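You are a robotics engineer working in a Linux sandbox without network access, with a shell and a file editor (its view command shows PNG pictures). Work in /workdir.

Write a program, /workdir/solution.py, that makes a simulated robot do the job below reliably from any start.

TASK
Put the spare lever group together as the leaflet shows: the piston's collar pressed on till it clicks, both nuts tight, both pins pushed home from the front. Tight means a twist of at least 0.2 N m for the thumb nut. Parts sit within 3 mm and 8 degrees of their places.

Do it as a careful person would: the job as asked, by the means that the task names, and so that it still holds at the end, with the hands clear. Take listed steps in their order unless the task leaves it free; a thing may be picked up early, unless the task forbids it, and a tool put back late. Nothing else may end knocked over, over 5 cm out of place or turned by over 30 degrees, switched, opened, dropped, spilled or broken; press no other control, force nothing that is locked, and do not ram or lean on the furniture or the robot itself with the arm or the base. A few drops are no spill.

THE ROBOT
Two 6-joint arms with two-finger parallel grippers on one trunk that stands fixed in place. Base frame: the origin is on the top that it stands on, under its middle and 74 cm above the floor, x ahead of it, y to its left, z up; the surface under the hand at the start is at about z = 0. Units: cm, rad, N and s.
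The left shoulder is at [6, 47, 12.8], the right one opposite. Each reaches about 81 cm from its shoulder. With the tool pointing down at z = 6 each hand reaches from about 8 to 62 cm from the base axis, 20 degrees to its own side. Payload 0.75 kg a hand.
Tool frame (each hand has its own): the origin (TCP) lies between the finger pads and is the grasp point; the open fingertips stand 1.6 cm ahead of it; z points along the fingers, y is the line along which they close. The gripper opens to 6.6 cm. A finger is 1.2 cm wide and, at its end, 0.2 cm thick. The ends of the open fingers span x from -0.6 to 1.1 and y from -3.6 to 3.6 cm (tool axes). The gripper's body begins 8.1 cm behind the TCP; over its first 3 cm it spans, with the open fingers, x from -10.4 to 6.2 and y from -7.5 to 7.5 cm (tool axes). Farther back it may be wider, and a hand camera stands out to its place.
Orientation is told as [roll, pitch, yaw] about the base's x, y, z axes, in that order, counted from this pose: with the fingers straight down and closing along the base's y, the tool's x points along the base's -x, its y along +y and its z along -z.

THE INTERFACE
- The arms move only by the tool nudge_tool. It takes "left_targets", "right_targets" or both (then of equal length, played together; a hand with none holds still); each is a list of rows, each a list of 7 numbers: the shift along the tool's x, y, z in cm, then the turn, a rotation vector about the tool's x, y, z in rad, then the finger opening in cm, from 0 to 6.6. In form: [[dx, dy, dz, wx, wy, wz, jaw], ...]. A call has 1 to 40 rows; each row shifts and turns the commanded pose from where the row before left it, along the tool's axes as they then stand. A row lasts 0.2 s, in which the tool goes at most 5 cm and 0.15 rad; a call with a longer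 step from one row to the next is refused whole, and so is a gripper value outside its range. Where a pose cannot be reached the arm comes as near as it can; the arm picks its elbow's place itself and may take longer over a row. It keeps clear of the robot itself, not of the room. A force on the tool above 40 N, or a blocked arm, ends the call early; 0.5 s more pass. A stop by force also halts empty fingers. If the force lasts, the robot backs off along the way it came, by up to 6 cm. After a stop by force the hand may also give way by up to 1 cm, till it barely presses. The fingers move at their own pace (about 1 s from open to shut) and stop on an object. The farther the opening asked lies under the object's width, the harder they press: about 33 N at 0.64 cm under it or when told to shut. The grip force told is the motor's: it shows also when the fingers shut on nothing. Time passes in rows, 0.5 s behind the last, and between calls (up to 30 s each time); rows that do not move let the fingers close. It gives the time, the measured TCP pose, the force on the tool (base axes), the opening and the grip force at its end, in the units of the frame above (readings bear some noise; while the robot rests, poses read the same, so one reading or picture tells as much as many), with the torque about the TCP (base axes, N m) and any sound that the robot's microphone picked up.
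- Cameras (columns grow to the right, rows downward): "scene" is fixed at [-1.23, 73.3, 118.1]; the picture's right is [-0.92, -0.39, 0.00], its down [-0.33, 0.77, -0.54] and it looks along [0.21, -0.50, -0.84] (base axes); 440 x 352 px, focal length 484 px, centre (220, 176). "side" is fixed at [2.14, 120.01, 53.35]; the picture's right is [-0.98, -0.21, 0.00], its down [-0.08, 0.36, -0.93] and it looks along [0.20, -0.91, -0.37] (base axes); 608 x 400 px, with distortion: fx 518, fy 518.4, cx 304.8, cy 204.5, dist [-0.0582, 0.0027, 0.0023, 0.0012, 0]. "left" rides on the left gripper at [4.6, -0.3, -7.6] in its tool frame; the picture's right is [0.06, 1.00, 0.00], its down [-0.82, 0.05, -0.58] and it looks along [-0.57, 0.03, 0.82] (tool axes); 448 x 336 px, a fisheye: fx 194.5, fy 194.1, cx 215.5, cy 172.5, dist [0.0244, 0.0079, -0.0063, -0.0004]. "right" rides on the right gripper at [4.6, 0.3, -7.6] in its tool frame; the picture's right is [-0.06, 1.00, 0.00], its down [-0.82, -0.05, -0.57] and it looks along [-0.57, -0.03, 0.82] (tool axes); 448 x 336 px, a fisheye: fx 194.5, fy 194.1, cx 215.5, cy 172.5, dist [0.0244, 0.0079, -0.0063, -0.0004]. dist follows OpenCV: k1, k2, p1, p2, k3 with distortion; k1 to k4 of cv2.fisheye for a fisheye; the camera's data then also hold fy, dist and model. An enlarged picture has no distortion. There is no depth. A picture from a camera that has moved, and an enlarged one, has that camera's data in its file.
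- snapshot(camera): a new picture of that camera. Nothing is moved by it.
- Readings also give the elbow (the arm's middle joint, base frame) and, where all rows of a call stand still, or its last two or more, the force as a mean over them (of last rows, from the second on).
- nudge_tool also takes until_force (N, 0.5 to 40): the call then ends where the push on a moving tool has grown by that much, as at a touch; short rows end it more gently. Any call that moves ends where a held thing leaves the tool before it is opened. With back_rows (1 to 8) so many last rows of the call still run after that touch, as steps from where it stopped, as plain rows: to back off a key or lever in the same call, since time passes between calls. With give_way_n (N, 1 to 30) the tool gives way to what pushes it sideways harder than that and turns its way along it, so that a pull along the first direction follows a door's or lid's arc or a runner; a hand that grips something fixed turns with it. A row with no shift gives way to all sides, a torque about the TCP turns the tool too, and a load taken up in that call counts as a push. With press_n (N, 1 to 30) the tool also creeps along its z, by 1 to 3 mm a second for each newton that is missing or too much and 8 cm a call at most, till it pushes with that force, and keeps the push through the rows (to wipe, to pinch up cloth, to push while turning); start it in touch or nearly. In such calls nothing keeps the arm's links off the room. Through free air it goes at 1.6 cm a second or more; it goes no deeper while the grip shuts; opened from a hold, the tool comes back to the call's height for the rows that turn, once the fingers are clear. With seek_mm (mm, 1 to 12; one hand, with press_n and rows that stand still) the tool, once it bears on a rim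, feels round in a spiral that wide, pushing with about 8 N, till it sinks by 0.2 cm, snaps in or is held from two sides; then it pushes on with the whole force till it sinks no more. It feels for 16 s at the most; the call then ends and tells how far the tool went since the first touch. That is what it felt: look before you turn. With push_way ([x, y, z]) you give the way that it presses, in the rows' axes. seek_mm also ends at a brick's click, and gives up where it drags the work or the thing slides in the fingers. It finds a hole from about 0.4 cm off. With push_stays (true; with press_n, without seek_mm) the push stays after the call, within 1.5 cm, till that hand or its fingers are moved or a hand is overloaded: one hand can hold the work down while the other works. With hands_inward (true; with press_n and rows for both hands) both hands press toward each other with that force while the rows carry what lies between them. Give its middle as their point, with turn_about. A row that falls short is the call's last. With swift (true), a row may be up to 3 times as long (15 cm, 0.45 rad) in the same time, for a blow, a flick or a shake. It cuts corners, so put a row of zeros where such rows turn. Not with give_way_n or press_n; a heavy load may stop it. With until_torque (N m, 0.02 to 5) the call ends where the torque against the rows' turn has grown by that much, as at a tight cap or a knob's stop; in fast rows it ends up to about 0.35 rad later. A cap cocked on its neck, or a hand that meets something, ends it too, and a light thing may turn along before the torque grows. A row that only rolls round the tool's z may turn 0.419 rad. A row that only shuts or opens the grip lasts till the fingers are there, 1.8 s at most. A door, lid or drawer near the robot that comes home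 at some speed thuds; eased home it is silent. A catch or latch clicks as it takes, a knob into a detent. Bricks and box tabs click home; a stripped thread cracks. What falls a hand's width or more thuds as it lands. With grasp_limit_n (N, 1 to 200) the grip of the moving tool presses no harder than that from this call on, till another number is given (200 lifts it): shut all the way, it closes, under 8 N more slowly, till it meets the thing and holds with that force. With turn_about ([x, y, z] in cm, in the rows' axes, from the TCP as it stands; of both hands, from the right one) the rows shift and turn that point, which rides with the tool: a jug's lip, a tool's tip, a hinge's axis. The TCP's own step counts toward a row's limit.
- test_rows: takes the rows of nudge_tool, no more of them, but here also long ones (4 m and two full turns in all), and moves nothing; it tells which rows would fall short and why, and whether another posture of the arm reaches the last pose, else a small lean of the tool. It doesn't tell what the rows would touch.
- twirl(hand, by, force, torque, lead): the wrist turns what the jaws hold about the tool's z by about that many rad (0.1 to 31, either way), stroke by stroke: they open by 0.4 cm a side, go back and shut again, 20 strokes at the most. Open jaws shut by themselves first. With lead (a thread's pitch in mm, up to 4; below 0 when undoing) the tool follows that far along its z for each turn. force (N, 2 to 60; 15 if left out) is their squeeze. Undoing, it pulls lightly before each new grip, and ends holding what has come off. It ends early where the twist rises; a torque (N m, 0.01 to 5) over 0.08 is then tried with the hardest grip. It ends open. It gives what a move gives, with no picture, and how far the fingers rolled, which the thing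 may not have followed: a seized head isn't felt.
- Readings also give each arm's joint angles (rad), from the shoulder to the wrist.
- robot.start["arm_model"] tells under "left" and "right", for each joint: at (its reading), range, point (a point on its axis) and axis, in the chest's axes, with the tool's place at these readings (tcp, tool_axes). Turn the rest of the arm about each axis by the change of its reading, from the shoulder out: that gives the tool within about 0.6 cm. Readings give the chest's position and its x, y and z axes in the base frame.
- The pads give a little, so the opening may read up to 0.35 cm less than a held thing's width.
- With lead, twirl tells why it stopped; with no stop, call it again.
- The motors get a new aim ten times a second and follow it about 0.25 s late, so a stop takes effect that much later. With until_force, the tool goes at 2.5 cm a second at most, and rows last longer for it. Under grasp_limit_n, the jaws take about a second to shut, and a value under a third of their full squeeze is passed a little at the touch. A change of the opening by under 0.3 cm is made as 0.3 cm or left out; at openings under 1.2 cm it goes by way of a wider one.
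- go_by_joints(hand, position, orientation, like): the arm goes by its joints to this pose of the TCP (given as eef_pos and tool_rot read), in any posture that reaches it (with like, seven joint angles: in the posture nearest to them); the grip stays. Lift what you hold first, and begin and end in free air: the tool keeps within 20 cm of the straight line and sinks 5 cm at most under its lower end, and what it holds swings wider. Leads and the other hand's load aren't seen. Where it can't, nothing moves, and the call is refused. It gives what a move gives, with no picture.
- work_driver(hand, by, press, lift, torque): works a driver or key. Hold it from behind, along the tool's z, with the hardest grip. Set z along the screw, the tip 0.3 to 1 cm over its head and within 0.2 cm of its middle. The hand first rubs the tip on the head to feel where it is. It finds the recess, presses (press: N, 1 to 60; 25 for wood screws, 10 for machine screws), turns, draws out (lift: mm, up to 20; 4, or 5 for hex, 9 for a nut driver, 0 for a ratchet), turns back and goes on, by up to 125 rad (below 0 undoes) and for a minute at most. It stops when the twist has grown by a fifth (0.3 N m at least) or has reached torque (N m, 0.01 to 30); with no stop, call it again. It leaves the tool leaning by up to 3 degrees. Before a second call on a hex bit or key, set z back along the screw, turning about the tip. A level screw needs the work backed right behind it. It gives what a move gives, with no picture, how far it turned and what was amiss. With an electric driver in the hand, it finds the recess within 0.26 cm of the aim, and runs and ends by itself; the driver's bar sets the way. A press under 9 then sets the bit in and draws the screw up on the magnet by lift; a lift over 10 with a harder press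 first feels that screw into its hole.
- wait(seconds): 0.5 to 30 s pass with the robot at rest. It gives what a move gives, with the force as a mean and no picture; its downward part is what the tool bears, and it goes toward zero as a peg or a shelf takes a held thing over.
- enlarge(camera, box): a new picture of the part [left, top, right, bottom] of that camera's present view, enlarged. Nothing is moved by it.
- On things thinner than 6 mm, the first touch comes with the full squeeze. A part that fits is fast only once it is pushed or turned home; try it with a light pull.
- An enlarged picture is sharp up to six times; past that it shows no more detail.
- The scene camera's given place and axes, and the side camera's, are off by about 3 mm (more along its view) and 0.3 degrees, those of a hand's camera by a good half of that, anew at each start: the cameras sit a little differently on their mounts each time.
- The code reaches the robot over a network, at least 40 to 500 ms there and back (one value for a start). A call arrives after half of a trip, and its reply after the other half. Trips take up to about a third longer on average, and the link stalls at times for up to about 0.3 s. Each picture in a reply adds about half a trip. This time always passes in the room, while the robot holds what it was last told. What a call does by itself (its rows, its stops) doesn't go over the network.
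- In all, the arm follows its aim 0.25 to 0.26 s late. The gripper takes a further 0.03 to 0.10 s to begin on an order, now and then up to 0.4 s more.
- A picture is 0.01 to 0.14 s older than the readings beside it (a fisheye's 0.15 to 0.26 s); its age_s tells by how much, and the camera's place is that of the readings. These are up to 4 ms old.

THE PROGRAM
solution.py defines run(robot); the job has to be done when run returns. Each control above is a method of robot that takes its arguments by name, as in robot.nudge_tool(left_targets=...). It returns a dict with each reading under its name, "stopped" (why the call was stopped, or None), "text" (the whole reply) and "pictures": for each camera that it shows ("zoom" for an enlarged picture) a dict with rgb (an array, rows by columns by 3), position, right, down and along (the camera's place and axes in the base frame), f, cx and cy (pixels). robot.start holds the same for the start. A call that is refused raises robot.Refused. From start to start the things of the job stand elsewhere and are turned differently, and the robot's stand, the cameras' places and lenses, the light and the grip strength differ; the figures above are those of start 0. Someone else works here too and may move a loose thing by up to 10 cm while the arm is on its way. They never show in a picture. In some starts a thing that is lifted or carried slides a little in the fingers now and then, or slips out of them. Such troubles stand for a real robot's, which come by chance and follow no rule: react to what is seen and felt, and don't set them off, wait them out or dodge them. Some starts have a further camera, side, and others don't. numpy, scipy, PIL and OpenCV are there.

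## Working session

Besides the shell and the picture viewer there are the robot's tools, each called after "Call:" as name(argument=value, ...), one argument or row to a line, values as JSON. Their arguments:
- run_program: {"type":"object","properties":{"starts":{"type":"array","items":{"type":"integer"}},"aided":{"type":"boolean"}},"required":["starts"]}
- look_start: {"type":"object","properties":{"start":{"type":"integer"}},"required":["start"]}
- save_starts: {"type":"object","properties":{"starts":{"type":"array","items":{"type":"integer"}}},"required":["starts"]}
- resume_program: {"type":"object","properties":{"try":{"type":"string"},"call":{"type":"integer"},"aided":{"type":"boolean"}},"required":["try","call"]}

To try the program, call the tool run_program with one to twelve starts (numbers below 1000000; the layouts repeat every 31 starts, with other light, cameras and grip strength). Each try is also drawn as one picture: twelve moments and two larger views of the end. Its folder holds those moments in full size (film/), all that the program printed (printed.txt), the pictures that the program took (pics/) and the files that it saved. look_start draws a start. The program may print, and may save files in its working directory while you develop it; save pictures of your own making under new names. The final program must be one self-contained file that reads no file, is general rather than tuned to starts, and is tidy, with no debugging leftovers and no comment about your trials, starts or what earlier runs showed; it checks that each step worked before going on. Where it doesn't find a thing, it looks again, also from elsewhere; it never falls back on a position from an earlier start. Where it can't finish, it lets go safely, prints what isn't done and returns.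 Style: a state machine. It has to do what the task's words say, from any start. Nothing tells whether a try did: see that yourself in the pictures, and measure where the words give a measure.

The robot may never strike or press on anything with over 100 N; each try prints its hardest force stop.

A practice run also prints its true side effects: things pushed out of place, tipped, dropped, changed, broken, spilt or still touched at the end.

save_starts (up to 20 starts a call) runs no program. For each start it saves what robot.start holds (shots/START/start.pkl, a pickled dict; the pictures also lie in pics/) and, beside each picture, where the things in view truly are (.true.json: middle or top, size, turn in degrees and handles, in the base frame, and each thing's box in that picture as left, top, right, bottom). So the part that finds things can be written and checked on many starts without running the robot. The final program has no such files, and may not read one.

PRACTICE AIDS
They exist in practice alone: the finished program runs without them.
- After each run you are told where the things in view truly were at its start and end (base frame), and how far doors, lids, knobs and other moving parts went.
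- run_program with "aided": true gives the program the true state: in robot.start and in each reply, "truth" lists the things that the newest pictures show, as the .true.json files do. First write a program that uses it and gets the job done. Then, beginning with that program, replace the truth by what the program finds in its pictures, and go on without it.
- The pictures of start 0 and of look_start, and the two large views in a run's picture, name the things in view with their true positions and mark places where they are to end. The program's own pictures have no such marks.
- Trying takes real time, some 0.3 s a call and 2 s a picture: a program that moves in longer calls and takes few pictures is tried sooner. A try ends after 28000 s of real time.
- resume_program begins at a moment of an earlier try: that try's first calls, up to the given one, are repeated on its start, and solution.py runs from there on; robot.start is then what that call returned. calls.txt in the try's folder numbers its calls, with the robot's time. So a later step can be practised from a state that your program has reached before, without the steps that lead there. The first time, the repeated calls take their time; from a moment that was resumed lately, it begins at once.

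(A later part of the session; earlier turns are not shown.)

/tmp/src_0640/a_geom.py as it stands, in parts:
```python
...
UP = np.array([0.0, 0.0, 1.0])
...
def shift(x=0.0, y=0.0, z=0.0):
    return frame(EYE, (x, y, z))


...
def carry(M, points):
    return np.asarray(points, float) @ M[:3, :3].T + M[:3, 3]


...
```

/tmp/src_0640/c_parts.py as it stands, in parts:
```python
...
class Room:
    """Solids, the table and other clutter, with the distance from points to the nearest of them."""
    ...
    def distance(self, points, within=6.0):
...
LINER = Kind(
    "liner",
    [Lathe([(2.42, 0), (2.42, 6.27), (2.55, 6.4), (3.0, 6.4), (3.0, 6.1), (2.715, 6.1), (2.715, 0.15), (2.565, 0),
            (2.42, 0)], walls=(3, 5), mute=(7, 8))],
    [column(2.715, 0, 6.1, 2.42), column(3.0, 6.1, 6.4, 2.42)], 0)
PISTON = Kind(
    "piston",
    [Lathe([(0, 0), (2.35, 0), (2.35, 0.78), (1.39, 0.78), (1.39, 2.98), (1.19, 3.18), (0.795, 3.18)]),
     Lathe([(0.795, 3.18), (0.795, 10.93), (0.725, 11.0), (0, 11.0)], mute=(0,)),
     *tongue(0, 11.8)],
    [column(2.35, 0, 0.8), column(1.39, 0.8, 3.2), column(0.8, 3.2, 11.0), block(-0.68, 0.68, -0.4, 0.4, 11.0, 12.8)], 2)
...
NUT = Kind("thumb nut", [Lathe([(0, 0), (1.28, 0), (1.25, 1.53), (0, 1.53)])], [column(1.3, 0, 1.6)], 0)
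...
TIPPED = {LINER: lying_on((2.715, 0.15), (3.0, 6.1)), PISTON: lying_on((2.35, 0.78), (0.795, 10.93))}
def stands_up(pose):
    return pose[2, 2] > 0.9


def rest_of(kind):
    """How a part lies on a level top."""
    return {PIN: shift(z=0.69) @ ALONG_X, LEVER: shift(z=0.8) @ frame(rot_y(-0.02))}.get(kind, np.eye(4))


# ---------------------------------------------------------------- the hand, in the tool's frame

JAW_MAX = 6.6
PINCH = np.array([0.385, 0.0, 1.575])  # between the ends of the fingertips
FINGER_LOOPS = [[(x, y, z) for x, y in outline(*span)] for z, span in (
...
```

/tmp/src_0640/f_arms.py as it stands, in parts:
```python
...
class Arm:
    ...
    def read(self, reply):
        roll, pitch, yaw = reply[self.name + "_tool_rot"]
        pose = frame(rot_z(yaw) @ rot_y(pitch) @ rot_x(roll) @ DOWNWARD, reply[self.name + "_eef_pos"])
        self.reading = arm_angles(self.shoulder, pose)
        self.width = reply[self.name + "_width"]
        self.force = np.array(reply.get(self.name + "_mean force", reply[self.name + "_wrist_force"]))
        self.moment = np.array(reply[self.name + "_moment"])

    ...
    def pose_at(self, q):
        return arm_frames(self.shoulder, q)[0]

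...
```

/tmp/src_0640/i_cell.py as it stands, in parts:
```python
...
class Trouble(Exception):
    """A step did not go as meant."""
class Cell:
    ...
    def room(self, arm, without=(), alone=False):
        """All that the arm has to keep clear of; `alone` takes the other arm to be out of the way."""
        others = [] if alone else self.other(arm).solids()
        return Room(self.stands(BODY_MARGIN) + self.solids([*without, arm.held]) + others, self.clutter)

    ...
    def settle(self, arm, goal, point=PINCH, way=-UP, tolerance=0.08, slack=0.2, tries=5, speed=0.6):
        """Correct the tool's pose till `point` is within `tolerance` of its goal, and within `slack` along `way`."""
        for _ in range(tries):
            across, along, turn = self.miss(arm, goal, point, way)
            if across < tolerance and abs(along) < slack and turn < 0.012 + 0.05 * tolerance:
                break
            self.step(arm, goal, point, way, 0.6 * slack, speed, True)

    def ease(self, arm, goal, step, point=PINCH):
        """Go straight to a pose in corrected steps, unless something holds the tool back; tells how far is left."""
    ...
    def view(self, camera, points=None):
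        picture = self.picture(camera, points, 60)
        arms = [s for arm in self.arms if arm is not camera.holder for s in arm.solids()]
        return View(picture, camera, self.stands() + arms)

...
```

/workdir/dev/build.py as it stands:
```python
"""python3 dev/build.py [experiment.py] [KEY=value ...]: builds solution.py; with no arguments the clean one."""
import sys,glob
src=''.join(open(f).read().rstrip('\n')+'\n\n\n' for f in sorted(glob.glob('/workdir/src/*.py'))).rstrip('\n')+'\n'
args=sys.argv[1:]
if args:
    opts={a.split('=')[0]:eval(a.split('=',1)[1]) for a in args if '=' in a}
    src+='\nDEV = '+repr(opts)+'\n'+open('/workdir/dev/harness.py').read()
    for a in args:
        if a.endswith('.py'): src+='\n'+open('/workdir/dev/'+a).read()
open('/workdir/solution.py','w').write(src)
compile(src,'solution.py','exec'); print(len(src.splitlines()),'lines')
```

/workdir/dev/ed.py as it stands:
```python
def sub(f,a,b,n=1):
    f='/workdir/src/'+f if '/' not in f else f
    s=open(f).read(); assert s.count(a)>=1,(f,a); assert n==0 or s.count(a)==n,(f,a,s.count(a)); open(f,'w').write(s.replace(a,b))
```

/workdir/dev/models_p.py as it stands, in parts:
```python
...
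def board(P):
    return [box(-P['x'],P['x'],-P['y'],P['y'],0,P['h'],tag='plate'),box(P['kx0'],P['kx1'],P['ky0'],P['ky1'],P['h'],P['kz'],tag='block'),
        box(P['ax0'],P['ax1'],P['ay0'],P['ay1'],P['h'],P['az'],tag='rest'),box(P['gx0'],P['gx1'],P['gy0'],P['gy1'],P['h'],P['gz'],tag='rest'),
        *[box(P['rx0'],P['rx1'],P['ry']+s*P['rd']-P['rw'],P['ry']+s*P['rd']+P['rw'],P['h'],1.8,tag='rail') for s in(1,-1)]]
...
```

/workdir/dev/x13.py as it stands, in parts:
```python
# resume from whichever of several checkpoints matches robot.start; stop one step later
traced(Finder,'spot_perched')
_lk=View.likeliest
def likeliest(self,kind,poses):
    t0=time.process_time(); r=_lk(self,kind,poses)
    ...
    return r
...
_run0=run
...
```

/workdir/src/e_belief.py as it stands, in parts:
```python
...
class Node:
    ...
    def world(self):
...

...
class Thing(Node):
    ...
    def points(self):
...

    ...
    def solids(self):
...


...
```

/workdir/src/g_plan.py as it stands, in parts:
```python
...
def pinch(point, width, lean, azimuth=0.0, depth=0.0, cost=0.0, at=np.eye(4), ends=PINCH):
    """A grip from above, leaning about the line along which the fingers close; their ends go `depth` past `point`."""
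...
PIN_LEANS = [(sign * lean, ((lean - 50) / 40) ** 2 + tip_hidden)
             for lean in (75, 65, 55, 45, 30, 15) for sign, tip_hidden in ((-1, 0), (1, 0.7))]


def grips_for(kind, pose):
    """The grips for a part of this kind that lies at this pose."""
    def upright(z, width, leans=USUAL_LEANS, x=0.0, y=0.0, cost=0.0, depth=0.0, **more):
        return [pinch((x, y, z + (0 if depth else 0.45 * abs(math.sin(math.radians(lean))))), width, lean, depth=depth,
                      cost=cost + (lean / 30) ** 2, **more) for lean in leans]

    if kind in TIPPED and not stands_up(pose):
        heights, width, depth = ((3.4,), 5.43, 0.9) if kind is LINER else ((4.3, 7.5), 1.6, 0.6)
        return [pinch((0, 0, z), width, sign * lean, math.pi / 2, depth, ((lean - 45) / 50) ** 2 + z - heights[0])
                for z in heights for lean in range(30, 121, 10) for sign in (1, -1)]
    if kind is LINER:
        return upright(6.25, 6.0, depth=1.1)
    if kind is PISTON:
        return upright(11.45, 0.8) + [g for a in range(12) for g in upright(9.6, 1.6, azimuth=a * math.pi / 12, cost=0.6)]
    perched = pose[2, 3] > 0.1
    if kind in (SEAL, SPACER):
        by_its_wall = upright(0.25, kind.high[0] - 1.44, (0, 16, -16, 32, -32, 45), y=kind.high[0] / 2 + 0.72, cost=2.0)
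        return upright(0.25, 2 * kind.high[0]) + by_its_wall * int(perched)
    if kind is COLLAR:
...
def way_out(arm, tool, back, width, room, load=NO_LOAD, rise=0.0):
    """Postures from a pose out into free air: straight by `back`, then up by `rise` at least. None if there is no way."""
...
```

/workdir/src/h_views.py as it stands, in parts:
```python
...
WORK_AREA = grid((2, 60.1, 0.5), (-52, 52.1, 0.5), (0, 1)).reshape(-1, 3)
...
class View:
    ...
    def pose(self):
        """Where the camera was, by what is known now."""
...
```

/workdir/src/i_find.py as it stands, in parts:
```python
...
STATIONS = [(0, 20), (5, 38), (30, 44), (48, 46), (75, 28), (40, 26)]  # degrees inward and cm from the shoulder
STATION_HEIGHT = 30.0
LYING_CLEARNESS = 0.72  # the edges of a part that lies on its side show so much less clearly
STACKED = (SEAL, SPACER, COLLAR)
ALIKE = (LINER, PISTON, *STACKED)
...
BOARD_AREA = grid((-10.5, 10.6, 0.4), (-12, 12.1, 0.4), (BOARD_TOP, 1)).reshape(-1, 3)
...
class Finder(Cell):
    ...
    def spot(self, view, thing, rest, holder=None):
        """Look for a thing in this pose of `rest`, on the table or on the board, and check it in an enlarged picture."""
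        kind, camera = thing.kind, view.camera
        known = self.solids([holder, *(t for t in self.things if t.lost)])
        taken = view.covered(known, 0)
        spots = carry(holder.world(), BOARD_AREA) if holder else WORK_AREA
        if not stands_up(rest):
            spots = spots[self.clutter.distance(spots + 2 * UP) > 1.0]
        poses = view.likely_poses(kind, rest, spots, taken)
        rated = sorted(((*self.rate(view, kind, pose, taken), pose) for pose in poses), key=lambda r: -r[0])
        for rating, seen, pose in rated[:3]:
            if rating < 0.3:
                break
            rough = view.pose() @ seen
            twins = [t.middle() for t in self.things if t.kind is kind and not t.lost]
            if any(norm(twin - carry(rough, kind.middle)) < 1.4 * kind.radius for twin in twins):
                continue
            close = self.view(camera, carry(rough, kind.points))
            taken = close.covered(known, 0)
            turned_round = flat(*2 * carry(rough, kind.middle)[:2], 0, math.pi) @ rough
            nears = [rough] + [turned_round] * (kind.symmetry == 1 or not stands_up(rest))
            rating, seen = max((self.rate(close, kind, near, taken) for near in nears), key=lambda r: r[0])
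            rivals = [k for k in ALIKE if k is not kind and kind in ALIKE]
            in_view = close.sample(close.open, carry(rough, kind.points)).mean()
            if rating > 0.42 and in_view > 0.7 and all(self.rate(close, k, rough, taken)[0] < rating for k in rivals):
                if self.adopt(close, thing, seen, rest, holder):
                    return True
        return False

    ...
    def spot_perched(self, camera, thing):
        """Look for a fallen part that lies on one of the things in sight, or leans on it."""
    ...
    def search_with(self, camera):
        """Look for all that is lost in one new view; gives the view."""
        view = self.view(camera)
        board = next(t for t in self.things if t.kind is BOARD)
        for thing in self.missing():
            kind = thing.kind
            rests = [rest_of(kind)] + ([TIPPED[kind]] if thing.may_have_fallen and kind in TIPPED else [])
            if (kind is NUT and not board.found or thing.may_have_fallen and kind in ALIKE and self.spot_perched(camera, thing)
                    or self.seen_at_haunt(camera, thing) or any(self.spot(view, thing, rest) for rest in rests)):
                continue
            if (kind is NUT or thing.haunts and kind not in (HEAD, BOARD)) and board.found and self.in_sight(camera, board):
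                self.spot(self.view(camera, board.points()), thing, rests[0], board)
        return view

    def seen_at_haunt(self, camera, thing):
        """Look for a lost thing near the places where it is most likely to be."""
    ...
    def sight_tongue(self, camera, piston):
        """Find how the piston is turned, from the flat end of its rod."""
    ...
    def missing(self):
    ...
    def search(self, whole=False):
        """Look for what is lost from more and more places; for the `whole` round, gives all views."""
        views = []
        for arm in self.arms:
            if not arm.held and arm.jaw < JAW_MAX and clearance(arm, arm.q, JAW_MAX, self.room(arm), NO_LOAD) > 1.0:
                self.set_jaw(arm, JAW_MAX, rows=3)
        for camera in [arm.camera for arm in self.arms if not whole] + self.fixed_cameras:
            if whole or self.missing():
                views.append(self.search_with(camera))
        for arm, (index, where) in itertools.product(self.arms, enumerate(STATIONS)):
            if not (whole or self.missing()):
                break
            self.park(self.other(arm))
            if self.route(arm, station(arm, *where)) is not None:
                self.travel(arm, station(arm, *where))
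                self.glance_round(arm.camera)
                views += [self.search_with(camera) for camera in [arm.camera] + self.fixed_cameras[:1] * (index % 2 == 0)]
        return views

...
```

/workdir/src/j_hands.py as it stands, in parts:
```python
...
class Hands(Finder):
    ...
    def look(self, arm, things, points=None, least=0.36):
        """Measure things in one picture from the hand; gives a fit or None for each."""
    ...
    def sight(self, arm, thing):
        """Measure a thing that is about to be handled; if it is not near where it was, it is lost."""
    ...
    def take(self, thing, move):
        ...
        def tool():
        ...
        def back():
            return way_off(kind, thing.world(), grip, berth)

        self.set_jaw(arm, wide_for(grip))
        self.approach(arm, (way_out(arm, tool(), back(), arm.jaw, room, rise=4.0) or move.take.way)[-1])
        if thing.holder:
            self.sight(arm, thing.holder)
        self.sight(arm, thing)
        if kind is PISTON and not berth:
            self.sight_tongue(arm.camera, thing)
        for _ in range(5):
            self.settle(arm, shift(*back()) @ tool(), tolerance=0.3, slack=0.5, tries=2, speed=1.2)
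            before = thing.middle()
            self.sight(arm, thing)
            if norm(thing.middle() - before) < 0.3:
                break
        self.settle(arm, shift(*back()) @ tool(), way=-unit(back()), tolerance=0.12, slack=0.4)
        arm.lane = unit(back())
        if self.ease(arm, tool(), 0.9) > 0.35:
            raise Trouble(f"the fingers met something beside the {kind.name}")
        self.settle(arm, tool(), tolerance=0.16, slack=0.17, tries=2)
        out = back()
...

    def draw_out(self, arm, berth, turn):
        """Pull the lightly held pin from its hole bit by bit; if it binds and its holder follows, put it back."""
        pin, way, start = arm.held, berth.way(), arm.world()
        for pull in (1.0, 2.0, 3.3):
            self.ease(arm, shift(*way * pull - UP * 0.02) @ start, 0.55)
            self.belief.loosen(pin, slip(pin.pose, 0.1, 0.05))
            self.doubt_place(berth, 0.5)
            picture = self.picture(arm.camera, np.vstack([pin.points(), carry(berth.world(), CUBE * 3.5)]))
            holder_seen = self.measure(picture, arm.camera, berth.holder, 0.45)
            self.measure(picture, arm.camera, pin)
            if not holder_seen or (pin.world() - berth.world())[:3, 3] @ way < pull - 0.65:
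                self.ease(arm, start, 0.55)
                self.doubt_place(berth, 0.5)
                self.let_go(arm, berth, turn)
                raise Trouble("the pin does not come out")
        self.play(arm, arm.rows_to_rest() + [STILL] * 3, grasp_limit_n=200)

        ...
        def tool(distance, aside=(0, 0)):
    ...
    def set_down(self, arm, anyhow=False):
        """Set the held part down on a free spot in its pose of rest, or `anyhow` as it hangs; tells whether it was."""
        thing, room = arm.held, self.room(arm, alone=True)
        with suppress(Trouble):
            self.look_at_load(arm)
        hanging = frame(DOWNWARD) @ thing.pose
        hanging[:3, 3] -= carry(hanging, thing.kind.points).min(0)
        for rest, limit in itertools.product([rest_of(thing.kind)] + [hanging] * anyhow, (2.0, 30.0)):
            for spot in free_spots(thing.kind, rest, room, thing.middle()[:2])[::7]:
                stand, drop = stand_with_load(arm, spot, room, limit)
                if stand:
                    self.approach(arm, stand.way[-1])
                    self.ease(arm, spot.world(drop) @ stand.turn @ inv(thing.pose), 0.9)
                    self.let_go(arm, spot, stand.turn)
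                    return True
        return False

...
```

```bash
cd /workdir && cp -r src /tmp/src_0815 && cat > /tmp/e1.py <<'EOF'
exec(open('dev/ed.py').read())
sub('g_plan.py','''        heights, width, depth = ((3.4,), 5.43, 0.9) if kind is LINER else ((4.3, 7.5), 1.6, 0.6)
        return [pinch((0, 0, z), width, sign * lean, math.pi / 2, depth, ((lean - 45) / 50) ** 2 + z - heights[0])
                for z in heights for lean in range(30, 121, 10) for sign in (1, -1)]
''','''        return [pinch((0, 0, z), width, sign * lean, math.pi / 2, 0.9 if kind is LINER else 0.6, cost + ((lean - 45) / 50) ** 2)
                for z, width, cost in LYING_GRIPS[kind] for lean in range(30, 141, 10) for sign in (1, -1)]
''')
sub('g_plan.py','''             for lean in (75, 65, 55, 45, 30, 15) for sign, tip_hidden in ((-1, 0), (1, 0.7))]
''','''             for lean in (75, 65, 55, 45, 30, 15) for sign, tip_hidden in ((-1, 0), (1, 0.7))]
LYING_GRIPS = {LINER: ((3.4, 5.43, 0.0), (1.2, 5.43, 1.5), (5.0, 5.43, 2.0)),  # z, width and cost
               PISTON: ((4.3, 1.6, 0.0), (2.0, 2.78, 2.0), (7.5, 1.6, 3.2))}
''')
sub('i_find.py','''        spots = carry(holder.world(), BOARD_AREA) if holder else WORK_AREA
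        if not stands_up(rest):
            spots = spots[self.clutter.distance(spots + 2 * UP) > 1.0]
''','''        spots, eye = carry(holder.world(), BOARD_AREA) if holder else WORK_AREA, view.pose()[:3, 3]
        for height in () if stands_up(rest) else (2, 6, 10, 14):  # no clutter may stand on the line of sight
            spots = spots[self.clutter.distance(spots + (eye - spots) * height / max(eye[2], 14)) > 1.0]
''')
sub('i_find.py','''STATION_HEIGHT = 30.0
''','''FURTHER_STATIONS = [(95, 19), (-25, 36)]  # for what has rolled aside
STATION_HEIGHT = 30.0
''')
sub('i_find.py','''        for arm, (index, where) in itertools.product(self.arms, enumerate(STATIONS)):
            if not (whole or self.missing()):
''','''        rounds = [STATIONS] if whole else [STATIONS, FURTHER_STATIONS]
        for arm, index, where in [(arm, *stop) for stations in rounds for arm in self.arms for stop in enumerate(stations)]:
            if not (whole or self.missing()):
''')
sub('j_hands.py','''        for rest, limit in itertools.product([rest_of(thing.kind)] + [hanging] * anyhow, (2.0, 30.0)):
''','''        for rest, limit in itertools.product(rests_of(thing.kind) + [hanging] * anyhow, (2.0, 30.0)):
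''')
sub('j_hands.py','''        """Set the held part down on a free spot in its pose of rest, or `anyhow` as it hangs; tells whether it was."""''','''        """Set the held part down on a free spot in a pose of rest, or `anyhow` as it hangs; tells whether it was."""''')
sub('c_parts.py','''.get(kind, np.eye(4))

''','''.get(kind, np.eye(4))


def rests_of(kind):
    return [rest_of(kind)] + ([TIPPED[kind]] if kind in TIPPED else [])

''')
sub('i_find.py','''            kind = thing.kind
            rests = [rest_of(kind)] + ([TIPPED[kind]] if thing.may_have_fallen and kind in TIPPED else [])
            if (kind is NUT and not board.found or thing.may_have_fallen and kind in ALIKE and self.spot_perched(camera, thing)
                    or self.seen_at_haunt(camera, thing) or any(self.spot(view, thing, rest) for rest in rests)):
                continue
''','''            kind, fallen = thing.kind, thing.may_have_fallen
            rests = rests_of(kind) if fallen else [rest_of(kind)]
            if (kind is NUT and not board.found or fallen and kind in ALIKE and self.spot_perched(camera, thing)
                    or self.seen_at_haunt(camera, thing) or any(self.spot(view, thing, rest) for rest in rests)):
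                continue
''')
sub('j_hands.py','''            self.sight_tongue(arm.camera, thing)
        for _ in range(5):
''','''            self.sight_tongue(arm.camera, thing)
        if thing.may_have_fallen:
            self.creep_down(arm, thing, tool, back)
        for _ in range(5):
''')
sub('j_hands.py','''    def draw_out(self, arm, berth, turn):
''','''    def creep_down(self, arm, thing, tool, back):
        """A fallen part may lie close to others: look at them too, and come down between them slowly."""
        for other in self.things:
            if not (other is thing or other.lost or other.holder) and Room(other.solids(), table=False).distance(thing.points()).min() < 5:
                self.look(arm, [other])
        self.sight(arm, thing)
        way = way_out(arm, tool(), back(), arm.jaw, self.room(arm, [thing], alone=True))
        if way is None:
            raise Trouble(f"no room for the hand at the {thing.kind.name}")
        self.settle(arm, arm.pose_at(way[-1]), tolerance=0.15, slack=0.5, tries=3, speed=1.0)
        arm.lane = UP
        if self.ease(arm, shift(*back()) @ tool(), 1.5) > 0.6:
            raise Trouble(f"the hand met something above the {thing.kind.name}")

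    def draw_out(self, arm, berth, turn):
''')
EOF
python3 /tmp/e1.py && grep -n "may_have_fallen" src/*.py && cat src/e_belief.py && sed -n 1,213p src/f_arms.py
```

```text
src/e_belief.py:87:        self.kind, self.found, self.haunts, self.taken_from, self.may_have_fallen = kind, False, [], None, False
src/i_find.py:103:            kind, fallen = thing.kind, thing.may_have_fallen
src/j_hands.py:97:        if thing.may_have_fallen:
src/j_hands.py:284:            over_place, thing.may_have_fallen = norm((M - place.world())[:2, 3]) < 1.5, True
src/l_job.py:93:            thing.may_have_fallen = True
# ---------------------------------------------------------------- what is believed about poses

def spread(across, up, tilt, turn):
    """A pose's covariance from the standard deviations of its shifts and turns."""
    return np.diag([across, across, up, tilt, tilt, turn]) ** 2


def lever_to(point, origin):
    """Takes a shift and a turn about `origin` to the shift of `point` and that turn."""
    A = np.eye(6)
    A[:3, 3:] = -skew(point - origin)
    return A


def in_axes(R):
    return np.kron(np.eye(2), R)


class Belief:
    """One Kalman filter over the arms' joint offsets, the cameras' mounts and the poses of the things."""

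    def __init__(self):
        self.members, self.cov = [], np.zeros((0, 0))

    def enrol(self, member):
        self.members.append(member)
        self.cov = np.pad(self.cov, (0, 6))
        return slice(len(self.cov) - 6, len(self.cov))

    def restart(self, member, cov):
        self.cov[member.slot] = self.cov[:, member.slot] = 0
        self.loosen(member, cov)

    def loosen(self, member, cov):
        self.cov[member.slot, member.slot] += cov

    def expect(self, camera, thing, size):
        """The thing's pose in the camera's axes, the covariance of that, and its slopes by the filter's state."""
        C, M = camera.world(), thing.world()
        slopes = in_axes(C[:3, :3].T) @ (thing.slopes(M[:3, 3]) - camera.slopes(M[:3, 3]))
        guess = inv(C) @ M
        wobble = lever_to(guess[:3, 3], np.zeros(3))
        noise = wobble @ spread(0.015, 0.015, 0.001, 0.001) @ wobble.T + np.diag([0.02] * 3 + [0.025 / size] * 3) ** 2
        return guess, slopes @ self.cov @ slopes.T + noise, slopes

    def learn(self, expected, fit):
        """Take in a fit that was made with the expected pose and its covariance as the prior."""
        guess, cov, slopes = expected
        gain = self.cov @ slopes.T
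        step = gain @ np.linalg.solve(cov, gap(guess, fit.pose))
        self.cov -= gain @ np.linalg.solve(np.eye(6) + fit.info @ cov, fit.info) @ gain.T
        self.cov = (self.cov + self.cov.T) / 2
        for member in self.members:
            member.correct(step[member.slot])


class Node:
    """Something with an uncertain pose in its holder's frame, or in the base frame if it has no holder."""

    def __init__(self, belief, pose, cov, holder=None):
        self.belief, self.slot = belief, belief.enrol(self)
        self.put(pose, cov, holder)

    def put(self, pose, cov, holder=None):
        self.pose, self.holder = pose, holder
        self.belief.restart(self, cov)

    def world(self):
        return self.holder.world() @ self.pose if self.holder else self.pose

    def slopes(self, point):
        """How a point that rides on this node shifts and turns for a step of the filter's state."""
        slopes = self.holder.slopes(point) if self.holder else np.zeros((6, len(self.belief.cov)))
        axes = self.holder.world()[:3, :3] if self.holder else EYE
        slopes[:, self.slot] += lever_to(point, self.world()[:3, 3]) @ in_axes(axes)
        return slopes

    def correct(self, step):
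        self.pose = nudged(self.pose, step)


class Thing(Node):
    """A part, lost until it is put somewhere; `berth` is the place that it has to be drawn out of, if any."""

    def __init__(self, belief, kind):
        super().__init__(belief, np.eye(4), np.zeros((6, 6)))
        self.kind, self.found, self.haunts, self.taken_from, self.may_have_fallen = kind, False, [], None, False

    def put(self, pose, cov, holder=None, berth=None):
        super().put(pose, cov, holder)
        self.found, self.berth = True, berth

    def whereabouts(self):
        return self.pose, self.holder, self.berth

    def lose(self, haunts=None):
        """The thing has to be looked for, first at its `haunts`, or else in its berth and where it was."""
        seated = [(self.berth.pose, self.berth.holder, self.berth)] if self.berth else []
        self.found, self.haunts = False, haunts or seated + [self.whereabouts()]

    @property
    def lost(self):
        return not self.found or isinstance(self.holder, Thing) and self.holder.lost

    @property
    def placed(self):
        return bool(self.found or self.haunts) and (not isinstance(self.holder, Thing) or self.holder.placed)

    def body(self):
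        squashed = self.kind is SEAL and isinstance(self.holder, Arm) and self.holder.grip_width > 3
        return seal_body(self.holder.width) if squashed else self.kind.body

    def points(self):
        return carry(self.world(), self.kind.points)

    def middle(self):
        return carry(self.world(), self.kind.middle)

    def solids(self):
        return posed(self.world(), self.kind.solids)


class Camera(Node):
    """A camera, fixed or on a hand; `lens` is its picture from the start."""

    def __init__(self, belief, name, data, arm=None):
        self.name, self.lens, self.table_hue = name, Picture(data), None
        if arm:
            super().__init__(belief, inv(arm.world()) @ self.lens.pose, spread(0.2, 0.17, 0.003, 0.003), arm)
        else:
            super().__init__(belief, self.lens.pose, spread(0.4, 0.5, 0.006, 0.006))


# ---------------------------------------------------------------- the arms

UPPER_ARM, ELBOW_SET, FOREARM, HAND = 30.585, 0.1961, 30.0, 19.97
JOINT_LOW = np.array([-2.9, -1.6, ELBOW_SET + 0.44, -2.9, 0.3, -2.9])
JOINT_HIGH = np.array([2.9, 1.14, 2.9, 2.9, 2.12, 2.9])
JOINT_SLACK = np.array([0.1, 0.06, 0.16, 0.1, 0.06, 0.1])  # what is left beyond the limits that plans keep to
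ELBOW_OUTWARD, WRIST_FROM_WAIST = 11.0, 10.0
SHOULDER_LIFTS = 144.0  # kg cm


def arm_frames(shoulder, q):
    """The tool's pose for these joint angles, with a point on each joint's axis and that axis."""
    waist = rot_z(q[0])
    forearm = waist @ rot_y(q[1] + q[2])
    elbow = shoulder + waist @ rot_y(q[1] + ELBOW_SET)[:, 2] * UPPER_ARM
    wrist = elbow + forearm[:, 2] * FOREARM
    rolled = forearm @ rot_z(q[3])
    R = rolled @ rot_y(q[4]) @ rot_z(q[5])
    return (frame(R, wrist + R[:, 2] * HAND), [shoulder, shoulder, elbow, wrist, wrist, wrist],
            [UP, waist[:, 1], waist[:, 1], forearm[:, 2], rolled[:, 1], R[:, 2]])


def arm_angles(shoulder, pose):
    """The joint angles for a pose, with the elbow up and the wrist bent forward; out of reach, the arm is straight."""
    x, y, z = pose[:3, 3] - pose[:3, 2] * HAND - shoulder
    c = (x * x + y * y + z * z - UPPER_ARM ** 2 - FOREARM ** 2) / (2 * UPPER_ARM * FOREARM)
    bend = math.acos(min(1.0, max(-1.0, c)))
    waist = math.atan2(y, x)
    rise = math.atan2(math.hypot(x, y), z) - math.atan2(FOREARM * math.sin(bend), UPPER_ARM + FOREARM * math.cos(bend))
    N = (rot_z(waist) @ rot_y(rise + bend)).T @ pose[:3, :3]
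    return np.array([waist, rise - ELBOW_SET, bend + ELBOW_SET, math.atan2(N[1, 2], N[0, 2]),
                     math.acos(min(1.0, max(-1.0, N[2, 2]))), math.atan2(N[2, 1], -N[2, 0])])


def wrist_reach(q):
    return UPPER_ARM * math.sin(q[1] + ELBOW_SET) + FOREARM * math.sin(q[1] + q[2])


def usual_band(q):
    """How far friction lets each joint trail its aim; at the shoulder that grows with the weight that it bears."""
    return np.radians([0.14, 0.21 + 0.0194 * wrist_reach(q), 0.43, 0.13, 0.22, 0.16])


class Arm:
    """An arm whose joints stand off their readings by `offsets`, and trail their `aim` by `friction` usual bands."""

    USUAL_SAG = np.radians([0.2, 0.4, 0.4, 0.2, 0.3, 0.2])

    def __init__(self, name, start, belief):
        self.name, self.belief = name, belief
        self.shoulder = np.round(start["chest position"], 1) + start["arm_model"][name]["point"][1]
        self.offsets, self.slot = np.zeros(6), belief.enrol(self)
        belief.restart(self, np.diag([0.02, 0.015, 0.02, 0.045, 0.035, 0.035]) ** 2)
        self.jaw, self.held, self.grip_width, self.lane, self.payload = JAW_MAX, None, 0.0, UP, 0.0
        self.read(start)
        self.friction, self.drag_cov = np.ones(6), np.zeros((12, 12))
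        self.drag_cov[6:, 6:] = np.diag([0.2, 0.08, 0.2, 0.2, 0.2, 0.2]) ** 2 + 0.1 ** 2
        self.forget_aim()
        self.camera = Camera(belief, name, start["pictures"][name], self)
        self.fingers = Node(belief, np.eye(4), spread(0.03, 0.03, 0.004, 0.004), self)

    def read(self, reply):
        roll, pitch, yaw = reply[self.name + "_tool_rot"]
        pose = frame(rot_z(yaw) @ rot_y(pitch) @ rot_x(roll) @ DOWNWARD, reply[self.name + "_eef_pos"])
        self.reading = arm_angles(self.shoulder, pose)
        self.width = reply[self.name + "_width"]
        self.force = np.array(reply.get(self.name + "_mean force", reply[self.name + "_wrist_force"]))
        self.moment = np.array(reply[self.name + "_moment"])

    @property
    def q(self):
        return self.reading + self.offsets

    def band(self, q):
        return self.friction * usual_band(q)

    def pose_at(self, q):
        return arm_frames(self.shoulder, q)[0]

    def world(self):
        return self.pose_at(self.q)

    def slopes(self, point):
        slopes = np.zeros((6, len(self.belief.cov)))
        _, points, axes = arm_frames(self.shoulder, self.q)
        slopes[:, self.slot] = np.vstack([np.cross(axes, point - np.array(points)).T, np.transpose(axes)])
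        return slopes

    def correct(self, step):
        self.offsets = self.offsets + step

    def burden(self, q):
        """What the shoulder bears of the arm's own weight and of the payload that plans reckon with, in kg cm."""
        outward = math.cos(q[1] + q[2]) * math.cos(q[3]) * math.sin(q[4]) + math.sin(q[1] + q[2]) * math.cos(q[4])
        return (2.2 + self.payload) * wrist_reach(q) + (0.4 + self.payload) * outward * (HAND + PINCH[2])

    def excess(self, q):
        """The share of the slack that a posture uses up: at a joint, near the waist, with the elbow out, or in strength."""
        reading = q - self.offsets
        outward = UPPER_ARM * math.sin(q[1]) * math.sin(q[0]) * np.sign(self.shoulder[1])
        return max((np.maximum(JOINT_LOW - reading, reading - JOINT_HIGH) / JOINT_SLACK).max(),
                   (WRIST_FROM_WAIST - wrist_reach(q)) / 3, outward - ELBOW_OUTWARD, (self.burden(q) - SHOULDER_LIFTS) / 5)

    def reach(self, pose, slack=0.0):
        """The joint angles for a true pose, or None if they would use more than this share of the slack."""
        q = arm_angles(self.shoulder, pose)
        return q if self.excess(q) <= slack else None

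    def outline_at(self, q, width):
        """Points on the fingers, on the rest of the hand and along the arm's middle line, in the base frame."""
        pose, points, _ = arm_frames(self.shoulder, q)
        links = np.vstack([np.linspace(points[1], points[2], 7)[4:], np.linspace(points[2], points[3], 9)])
        return carry(pose, finger_points(width)), carry(pose, PALM_SKIN), links

    def solids(self):
        pose, points, _ = arm_frames(self.shoulder, self.q)
        solids = posed(pose, PALM + [block(-2.9, 2.5, -6.1, 6.1, -7.7, 1.6)])
        for a, b in ((points[1], points[2]), (points[2], points[3])):
            solids.append(column(5.0, -4.0, norm(b - a) + 3.0, at=frame(turn_onto(UP, unit(b - a)), a)))
        return solids

    def jacobian(self, point):
        return self.slopes(point)[:, self.slot]

    def forget_aim(self):
        """After a move that the robot ended itself, the aim is only known to lie within the band."""
        self.aim, self.way = self.reading.copy(), np.zeros(6)
        self.drag_cov[:6] = self.drag_cov[:, :6] = 0
        self.drag_cov[:6, :6] = np.diag(self.band(self.q) ** 2)

    def lose_aim(self):
        """After a move that fell short, the aim may be anywhere near."""
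        self.forget_aim()
        self.doubt_aim([3.0] * 6)

    def doubt_aim(self, degrees):
        self.drag_cov[:6, :6] += np.diag(np.radians(degrees) ** 2)

    def rows_through(self, postures, speed):
        """Rows along straight lines in joint space, with the aim of each joint that moves led by its friction."""
        here = self.reading
        aims = [self.pose_at(self.aim)]
        for q in postures:
            change = q - self.offsets - here
            self.way = np.sign(change) * (np.abs(change) > 3e-4)
            lead = self.way * self.band(q)
            for count in itertools.count(max(1, int(np.abs(change).max() / 0.14))):
                t = np.arange(1, count + 1) / count
                t = t if count < 4 or len(postures) > 4 else t - 0.1 * np.sin(2 * math.pi * t)
                leg = [self.pose_at(here + change * s + lead) for s in t]
                steps = [gap(a, b) for a, b in zip([self.pose_at(here + lead)] + leg, leg)]
                if all(norm(s[:3]) < speed and norm(s[3:]) < 0.135 for s in steps):
                    break
            aims, here = aims + leg, here + change
            self.aim = here + lead
        return rows_between(aims)

    def rows_to_rest(self):
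        """A row that takes the friction's lead out of the aim, so that the joints do not creep on."""
        led, self.aim = self.aim, self.reading.copy()
        return rows_between([self.pose_at(led), self.pose_at(self.aim)])

    def scatter(self):
        """The covariance by which the joints' aim differs from call to call."""
        back = np.linalg.inv(self.jacobian(self.world()[:3, 3]))
        return back @ spread(0.06, 0.06, 0.002, 0.002) @ back.T

    def book(self, far, free):
        """Learn from where the joints came to rest: each one that was driven trails its aim by its band."""
        scatter = self.scatter()
        self.drag_cov[:6, :6] += scatter * (0.08 if free else 0.4) + far * np.diag(self.USUAL_SAG ** 2)
        self.drag_cov[6:, 6:] += far * np.diag([0.12, 0.05, 0.12, 0.12, 0.12, 0.12]) ** 2
        driven = self.way != 0
        if driven.any():
            H = np.c_[np.eye(6), -np.diag(self.way * usual_band(self.q))][driven]
            gain = self.drag_cov @ H.T @ np.linalg.inv(H @ self.drag_cov @ H.T + scatter[driven][:, driven])
            step = gain @ (self.reading - self.aim + self.way * self.band(self.q))[driven]
            self.drag_cov -= gain @ H @ self.drag_cov
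            self.aim = self.aim + step[:6]
            self.friction = np.clip(self.friction + step[6:] * free, 0.4, 1.9)

    def step_toward(self, goal, point, way, along):
        """The posture that brings `point` surest onto its goal; friction holds the joints that are not driven.

        `along` is the error along `way` that is as bad as half a millimetre across it.
        """
        here = self.world()
        spot = carry(here, point)
        weights = np.zeros((6, 6))
        weights[:3, :3] = (EYE - np.outer(way, way)) / 0.05 + np.outer(way, way) / along
        weights[3:, 3:] = EYE / 0.009
        slopes = weights @ self.jacobian(spot)
        wanted = weights @ np.r_[carry(goal, point) - spot, gap(here, goal)[3:]]
        scatter, usual = self.scatter(), usual_band(self.q)
        shaken = np.clip(1 - 0.6 * self.band(self.q) / np.sqrt(np.diag(scatter)), 0, 1)
        options = []
        for used in itertools.product((False, True), repeat=6):
            used, change = np.array(used), np.zeros(6)
            change[used] = np.linalg.lstsq(slopes[:, used], wanted, rcond=None)[0]
            H = slopes @ (np.c_[np.eye(6), -np.diag(np.sign(change) * usual)] * used[:, None])
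            S = slopes * np.where(used, 1, shaken)
            doubt = np.trace(H @ self.drag_cov @ H.T + S @ scatter @ S.T)
            options.append((norm(slopes @ change - wanted) ** 2 + doubt, change))
        return self.q + min(options, key=lambda o: o[0])[1]


def rows_between(poses):
    """The rows that take the tool from the first pose through the others."""
    steps = []
    for a, b in zip(poses, poses[1:]):
        count = int(max(norm(gap(a, b)[:3]) / 4.8, norm(gap(a, b)[3:]) / 0.148)) + 1
        steps += [inv(blend(a, b, i / count)) @ blend(a, b, (i + 1) / count) for i in range(count)]
    return [[*map(float, s[:3, 3]), *map(float, rotvec(s[:3, :3]))] for s in steps]
```

```bash
cd /workdir && cat > /tmp/e2.py <<'EOF'
exec(open('dev/ed.py').read())
sub('j_hands.py','''        for other in self.things:
            if not (other is thing or other.lost or other.holder) and Room(other.solids(), table=False).distance(thing.points()).min() < 5:
                self.look(arm, [other])
''','''        for other in [t for t in self.things if not (t is thing or t.lost or t.holder)]:
            if Room(other.solids(), table=False).distance(thing.points()).min() < 5:
                self.look(arm, [other])
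''')
sub('j_hands.py','''        if thing.may_have_fallen:
            self.creep_down''','''        if thing.may_have_fallen and not berth:
            self.creep_down''')
EOF
python3 /tmp/e2.py && python3 dev/build.py && python3 dev/lint.py; ls runs/069_start253/*.pkl runs/068_start244/*.pkl runs/068_start240/ck_t* runs/068_start250/ck_t* runs/068_start251/ck_t* runs/068_start247/ck_t* runs/068_start243/ck_t* runs/068_start242/ck_t*; for r in 068_start240 068_start250 068_start251 068_start247 068_start243 068_start242; do echo == $r; grep -a "PRINT\|FELL\|CHECKPOINT t" runs/$r/log.txt | cut -c1-150 | head -14; done
```

```text
2874 lines
unused local h in solid_skin
unused local image in gradient
unused local uv in edge_slopes
unused local gain in slide
unused local tangents in unsure_steps
unused local pull in route
unused local sole in perches
unused local local in overlap
unused local face in sees_stacked
unused local seen in sight_tongue
unused local view in check_table
unused local picture in look
unused local picture in find_load
unused local axes in find_load
unused local blockers in find_load
unused local ends in withdraw
unused local hand in retreat
unused local room in turning_stand
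runs/068_start240/ck_t103.pkl
runs/068_start240/ck_t112.pkl
runs/068_start242/ck_t116.pkl
runs/068_start242/ck_t134.pkl
runs/068_start242/ck_t156.pkl
runs/068_start242/ck_t287.pkl
runs/068_start242/ck_t414.pkl
runs/068_start243/ck_t108.pkl
runs/068_start243/ck_t234.pkl
runs/068_start243/ck_t356.pkl
runs/068_start243/ck_t474.pkl
runs/068_start244/calls.pkl
runs/068_start244/ck_00.pkl
runs/068_start244/ck_t123.pkl
runs/068_start244/ck_t207.pkl
runs/068_start244/ck_t242.pkl
runs/068_start244/ck_t255.pkl
runs/068_start244/ck_t256.pkl
runs/068_start247/ck_t102.pkl
runs/068_start247/ck_t158.pkl
runs/068_start247/ck_t160.pkl
runs/068_start247/ck_t162.pkl
runs/068_start250/ck_t113.pkl
runs/068_start250/ck_t165.pkl
runs/068_start250/ck_t218.pkl
runs/068_start250/ck_t278.pkl
runs/068_start250/ck_t326.pkl
runs/068_start250/ck_t328.pkl
runs/068_start250/ck_t94.pkl
runs/068_start251/ck_t107.pkl
runs/068_start251/ck_t139.pkl
runs/068_start251/ck_t145.pkl
runs/069_start253/calls.pkl
runs/069_start253/ck_00.pkl
runs/069_start253/ck_01.pkl
runs/069_start253/ck_02.pkl
runs/069_start253/ck_03.pkl
runs/069_start253/ck_04.pkl
runs/069_start253/ck_05.pkl
runs/069_start253/ck_06.pkl
runs/069_start253/ck_t201.pkl
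runs/069_start253/ck_t225.pkl
runs/069_start253/ck_t247.pkl
runs/069_start253/ck_t307.pkl
runs/069_start253/ck_t327.pkl
runs/069_start253/ck_t347.pkl
runs/069_start253/ck_t402.pkl
runs/069_start253/ck_t421.pkl
runs/069_start253/ck_t444.pkl
runs/069_start253/ck_t497.pkl
runs/069_start253/ck_t524.pkl
runs/069_start253/ck_t543.pkl
== 068_start240
 103  115.2  CHECKPOINT t103 103
 103  115.2  PRINT Trouble while trying to put the liner in: the right arm DROP
 112  121.7  FELL liner found calls 9 [([44.4, 2.7, 2.8], 87, [2.0, 8.8, 2.8])]
 112  121.7  CHECKPOINT t112 112
 112  121.7  PRINT Trouble while trying to put the liner in: no grip for the liner
 112  121.7  CHECKPOINT t112 112
 112  121.7  PRINT Trouble while trying to put the liner in: no grip for the liner
 112  121.7  CHECKPOINT t112 112
 112  121.7  PRINT Trouble while trying to put the liner in: no grip for the liner
 114  161.4  PRINT Not done: put the liner in; put the piston in; put the first seal on; put the spacer ring on; put the second seal on; put the colla
== 068_start250
  94  115.9  CHECKPOINT t94 94
  94  115.9  PRINT Trouble while trying to put the liner in: the liner is not where it was
 113  141.3  CHECKPOINT t113 113
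 113  141.3  PRINT Trouble while trying to put the liner in: the left arm DROP
 124  147.6  FELL liner found calls 11 [([20.7, 35.5, 2.9], 87, [-29.7, -6.0, 2.9])]
 165  232.8  CHECKPOINT t165 165
 165  232.8  PRINT Trouble while trying to put the liner in: the left arm DROP
 173  239.1  FELL liner found calls 8 [([37.9, 26.1, 2.9], 87, [-17.2, 9.2, 3.0])]
 218  329.7  CHECKPOINT t218 218
 218  329.7  PRINT Trouble while trying to put the liner in: the left arm stopped in row 10 (left hand): the held thing left the tool; the commanded p
 278  420.5  CHECKPOINT t278 278
 278  420.5  PRINT Trouble while trying to put the piston in: the left arm DROP
 301  426.8  FELL piston found calls 23 [([55.3, 26.5, 1.7], 97, [-14.5, 26.3, 1.8])]
 326  487.7  CHECKPOINT t326 326
== 068_start251
 107  118.9  CHECKPOINT t107 107
 107  118.9  PRINT Trouble while trying to put the liner in: the left arm DROP
 124  126.1  FELL liner found calls 17 [([41.4, 24.0, 3.2], 0, [-2.1, -32.0, 3.2])]
 139  154.3  CHECKPOINT t139 139
 139  154.3  PRINT Trouble while trying to put the liner in: the left arm DROP
 145  160.8  FELL liner found calls 6 [([48.6, 23.7, 2.9], 87, [-9.3, -31.6, 2.9])]
 145  160.8  CHECKPOINT t145 145
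 145  160.8  PRINT Trouble while trying to put the liner in: no grip for the liner
 145  160.8  CHECKPOINT t145 145
 145  160.8  PRINT Trouble while trying to put the liner in: no grip for the liner
 145  160.8  CHECKPOINT t145 145
 145  160.8  PRINT Trouble while trying to put the liner in: no grip for the liner
 147  197.5  PRINT Not done: put the liner in; put the piston in; put the first seal on; put the spacer ring on; put the second seal on; put the colla
== 068_start247
 102  166.7  CHECKPOINT t102 102
 102  166.7  PRINT Trouble while trying to put the liner in: the left arm DROP
 112  173.9  FELL liner found calls 10 [([41.4, 39.9, 2.9], 87, [-18.5, -21.7, 3.0])]
 158  276.8  CHECKPOINT t158 158
 158  276.8  PRINT Trouble while trying to put the liner in: the liner cannot be brought to its place in this grip
 160  283.9  CHECKPOINT t160 160
 160  283.9  PRINT Trouble while trying to put the liner in: the liner cannot be brought to its place in this grip
 162  285.4  CHECKPOINT t162 162
 162  285.4  PRINT Trouble while trying to put the liner in: the liner cannot be brought to its place in this grip
 175  319.8  PRINT Not done: put the liner in; put the piston in; put the first seal on; put the spacer ring on; put the second seal on; put the colla
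== 068_start243
 108  141.9  CHECKPOINT t108 108
 108  141.9  PRINT Trouble while trying to put the liner in: the left arm DROP
 234  258.4  CHECKPOINT t234 234
 234  258.4  FELL liner LOST calls 126 [([5.9, 32.3, 2.8], 87, [-22.0, -28.3, 2.7])]
 234  258.4  PRINT Trouble while trying to put the liner in: not found: liner
 356  364.7  CHECKPOINT t356 356
 356  364.7  PRINT Trouble while trying to put the liner in: not found: liner
 474  465.3  CHECKPOINT t474 474
 474  465.3  PRINT Trouble while trying to put the liner in: not found: liner
 476  470.7  PRINT Not done: put the liner in; put the piston in; put the first seal on; put the spacer ring on; put the second seal on; put the colla
== 068_start242
 116  156.2  CHECKPOINT t116 116
 116  156.2  PRINT Trouble while trying to put the liner in: the liner is not where it was
 134  180.8  CHECKPOINT t134 134
 134  180.8  PRINT Trouble while trying to put the liner in: the right arm DROP
 142  189.1  FELL liner found calls 8 [([24.3, 0.2, 3.2], 0, [0.6, 19.9, 3.2])]
 156  213.7  CHECKPOINT t156 156
 156  213.7  PRINT Trouble while trying to put the liner in: the right arm DROP
 287  336.2  CHECKPOINT t287 287
 287  336.2  FELL liner LOST calls 131 [([6.8, -33.7, 2.8], 87, [-36.1, 30.2, 2.8])]
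 287  336.2  PRINT Trouble while trying to put the liner in: not found: liner
 414  444.6  CHECKPOINT t414 414
 414  444.6  PRINT Trouble while trying to put the liner in: not found: liner
 416  450.0  PRINT Not done: put the liner in; put the piston in; put the first seal on; put the spacer ring on; put the second seal on; put the colla
```

```bash
cd /workdir && python3 dev/build.py x7.py x13.py tries=5 "among='069:253:t524 068:244:t242 068:240:t103 068:250:t278 068:251:t139 068:247:t158 068:243:t108 068:242:t156'" more=1
```

```text
3091 lines
```

Call:
resume_program(
  try="068_start244",
  call=242,
  aided=true,
)

```text
start 244: the program ran to its end; ended at 373 s after 16 calls; force stops 0; side effects: none; picture: runs/078_start244/film.png
truly, at the start (base frame, cm): spare group head middle [27.1, -0.5, 7.9], turned 177.0 degrees; cylinder liner middle [41.5, 16.3, 3.2], turned 63.0 degrees; piston middle [42.5, 25.5, 6.4], turned -111.0 degrees; piston seal middle [23.5, 39.2, 0.4], turned -142.0 degrees; piston seal middle [16.3, 16.6, 0.4], turned -166.0 degrees; spacer ring middle [30.7, 26.1, 0.4], turned 108.0 degrees; cylinder cover middle [25.3, -17.4, 2.3], turned -88.0 degrees; hand lever middle [37.0, -23.6, 3.9], turned -88.0 degrees; cross pin middle [28.4, -26.8, 3.4], turned -88.0 degrees; cross pin middle [28.6, -31.8, 3.4], turned -88.0 degrees; piston collar middle [30.9, 12.6, 0.8], turned 46.0 degrees; thumb nut middle [19.6, -25.0, 1.6], turned 177.0 degrees; thumb nut middle [20.0, -34.3, 1.6], turned -102.0 degrees; parts board middle [28.0, -23.8, 2.4], turned -88.0 degrees; lever group leaflet middle [59.2, 3.4, 13.3], turned -90.0 degrees
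truly, at the end (base frame, cm): spare group head middle [27.1, -0.5, 7.9], turned 177.0 degrees; cylinder liner middle [30.7, 7.3, 2.8], turned 90.0 degrees; piston middle [42.5, 25.5, 6.4], turned -111.0 degrees; piston seal middle [23.5, 39.2, 0.4], turned -142.0 degrees; piston seal middle [16.3, 16.6, 0.4], turned -166.0 degrees; spacer ring middle [30.7, 26.1, 0.4], turned 108.0 degrees; cylinder cover middle [25.3, -17.4, 2.3], turned -88.0 degrees; hand lever middle [37.0, -23.6, 3.9], turned -88.0 degrees; cross pin middle [28.4, -26.8, 3.4], turned -88.0 degrees; cross pin middle [28.6, -31.8, 3.4], turned -88.0 degrees; piston collar middle [9.2, 10.7, 0.8], turned -28.0 degrees; thumb nut middle [19.6, -25.0, 1.6], turned 177.0 degrees; thumb nut middle [20.0, -34.3, 1.6], turned -102.0 degrees; mill crank middle [36.6, 49.2, 16.3], turned -90.0 degrees; crank nut middle [36.6, 53.4, 16.3], turned -90.0 degrees; mill hopper middle [36.6, 53.4, 11.5], turned -90.0 degrees
[256] T: put the liner in: no room for the hand at the liner
[256] T: put the liner in: no grip for the liner
[256] T: put the liner in: no grip for the liner
[256] T: put the liner in: no grip for the liner
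[258] Not done: put the liner in; put the piston in; put the first seal on; put the spacer ring on; put the sec
calls 258 t 373.1 real 271 cpu 158
```

Call:
resume_program(
  try="068_start240",
  call=103,
  aided=true,
)

```text
start 240: the program ran to its end; ended at 323 s after 124 calls; force stops 0; side effects: none; picture: runs/079_start240/film.png
truly, at the start (base frame, cm): spare group head middle [35.9, -0.7, 7.9], turned -84.0 degrees; cylinder liner middle [49.5, -5.7, 3.2], turned -84.0 degrees; piston middle [45.9, 28.4, 6.4], turned -107.0 degrees; piston seal middle [28.1, 30.2, 0.4], turned -98.0 degrees; piston seal middle [19.8, 4.3, 0.4], turned 119.0 degrees; spacer ring middle [48.8, 4.2, 0.4], turned -83.0 degrees; cylinder cover middle [29.5, -24.6, 2.3], turned -104.0 degrees; hand lever middle [39.0, -33.8, 3.9], turned -104.0 degrees; cross pin middle [29.9, -34.5, 3.4], turned -104.0 degrees; cross pin middle [28.7, -39.3, 3.4], turned -104.0 degrees; piston collar middle [33.4, 18.5, 0.8], turned -104.0 degrees; thumb nut middle [22.4, -30.8, 1.6], turned -18.0 degrees; thumb nut middle [19.0, -37.4, 1.6], turned -104.0 degrees; parts board middle [30.3, -31.5, 2.4], turned -104.0 degrees; mill crank middle [41.6, 39.2, 16.3], turned -90.0 degrees; lever group leaflet middle [64.2, -6.6, 13.3], turned -90.0 degrees
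truly, at the end (base frame, cm): spare group head middle [35.9, -0.7, 7.9], turned -84.0 degrees; cylinder liner middle [35.5, 3.3, 6.4], turned 119.0 degrees; piston middle [45.9, 28.4, 6.4], turned -107.0 degrees; piston seal middle [28.1, 30.2, 0.4], turned -98.0 degrees; piston seal middle [19.8, 4.3, 0.4], turned 119.0 degrees; spacer ring middle [48.8, 4.2, 0.4], turned -83.0 degrees; cylinder cover middle [29.5, -24.6, 2.3], turned -104.0 degrees; hand lever middle [39.0, -33.8, 3.9], turned -104.0 degrees; cross pin middle [29.9, -34.5, 3.4], turned -104.0 degrees; cross pin middle [28.7, -39.3, 3.4], turned -104.0 degrees; piston collar middle [33.4, 18.5, 0.8], turned -104.0 degrees; thumb nut middle [22.4, -30.8, 1.6], turned -18.0 degrees; thumb nut middle [19.0, -37.4, 1.6], turned -104.0 degrees; lever group leaflet middle [64.2, -6.6, 13.3], turned -90.0 degrees; parts board middle [30.3, -31.5, 2.4], turned -104.0 degrees; mill crank middle [41.6, 39.2, 16.3], turned -90.0 degrees
[227] Not done: put the piston in; put the first seal on; put the spacer ring on; put the second seal on; put t
calls 227 t 323.0 real 161 cpu 43
```

Call:
resume_program(
  try="068_start251",
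  call=139,
  aided=true,
)

```text
start 251: the program ran to its end; ended at 437 s after 197 calls; force stops 0; side effects: none; picture: runs/080_start251/film.png
truly, at the start (base frame, cm): spare group head middle [36.1, -8.2, 7.9], turned -179.0 degrees; cylinder liner middle [37.7, 19.5, 3.2], turned 19.0 degrees; piston middle [47.3, 18.3, 6.4], turned -106.0 degrees; piston seal middle [18.4, 26.0, 0.4], turned -177.0 degrees; piston seal middle [25.3, 3.7, 0.4], turned -72.0 degrees; spacer ring middle [45.9, 10.0, 0.4], turned -158.0 degrees; cylinder cover middle [27.8, -27.5, 2.3], turned -93.0 degrees; hand lever middle [39.0, -34.7, 3.9], turned -93.0 degrees; cross pin middle [30.2, -37.1, 3.4], turned -93.0 degrees; cross pin middle [30.0, -42.1, 3.4], turned -93.0 degrees; piston collar middle [38.9, 2.8, 0.8], turned -80.0 degrees; thumb nut middle [20.4, -36.2, 1.6], turned -93.0 degrees; thumb nut middle [19.3, -43.9, 1.6], turned -27.0 degrees; crank nut middle [41.6, 43.4, 16.3], turned -90.0 degrees; mill crank middle [41.6, 39.2, 16.3], turned -90.0 degrees; mill hopper middle [41.6, 43.4, 11.5], turned -90.0 degrees
truly, at the end (base frame, cm): spare group head middle [36.1, -8.2, 7.9], turned -179.0 degrees; cylinder liner middle [40.1, -8.1, 6.4], turned 138.0 degrees; piston middle [47.3, 18.3, 6.4], turned -106.0 degrees; piston seal middle [18.4, 26.0, 0.4], turned -177.0 degrees; piston seal middle [25.3, 3.7, 0.4], turned -72.0 degrees; spacer ring middle [45.9, 10.0, 0.4], turned -158.0 degrees; cylinder cover middle [27.8, -27.5, 2.3], turned -93.0 degrees; hand lever middle [39.0, -34.7, 3.9], turned -93.0 degrees; cross pin middle [30.2, -37.1, 3.4], turned -93.0 degrees; cross pin middle [30.0, -42.1, 3.4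], turned -93.0 degrees; piston collar middle [38.9, 2.8, 0.8], turned -80.0 degrees; thumb nut middle [20.4, -36.2, 1.6], turned -93.0 degrees; thumb nut middle [19.3, -43.9, 1.6], turned -27.0 degrees; crank nut middle [41.6, 43.4, 16.3], turned -90.0 degrees; lever group leaflet middle [62.7, -7.6, 13.3], turned -94.0 degrees; mill crank middle [41.6, 39.2, 16.3], turned -90.0 degrees
[336] Not done: put the piston in; put the first seal on; put the spacer ring on; put the second seal on; put t
calls 336 t 436.9 real 243 cpu 87
```

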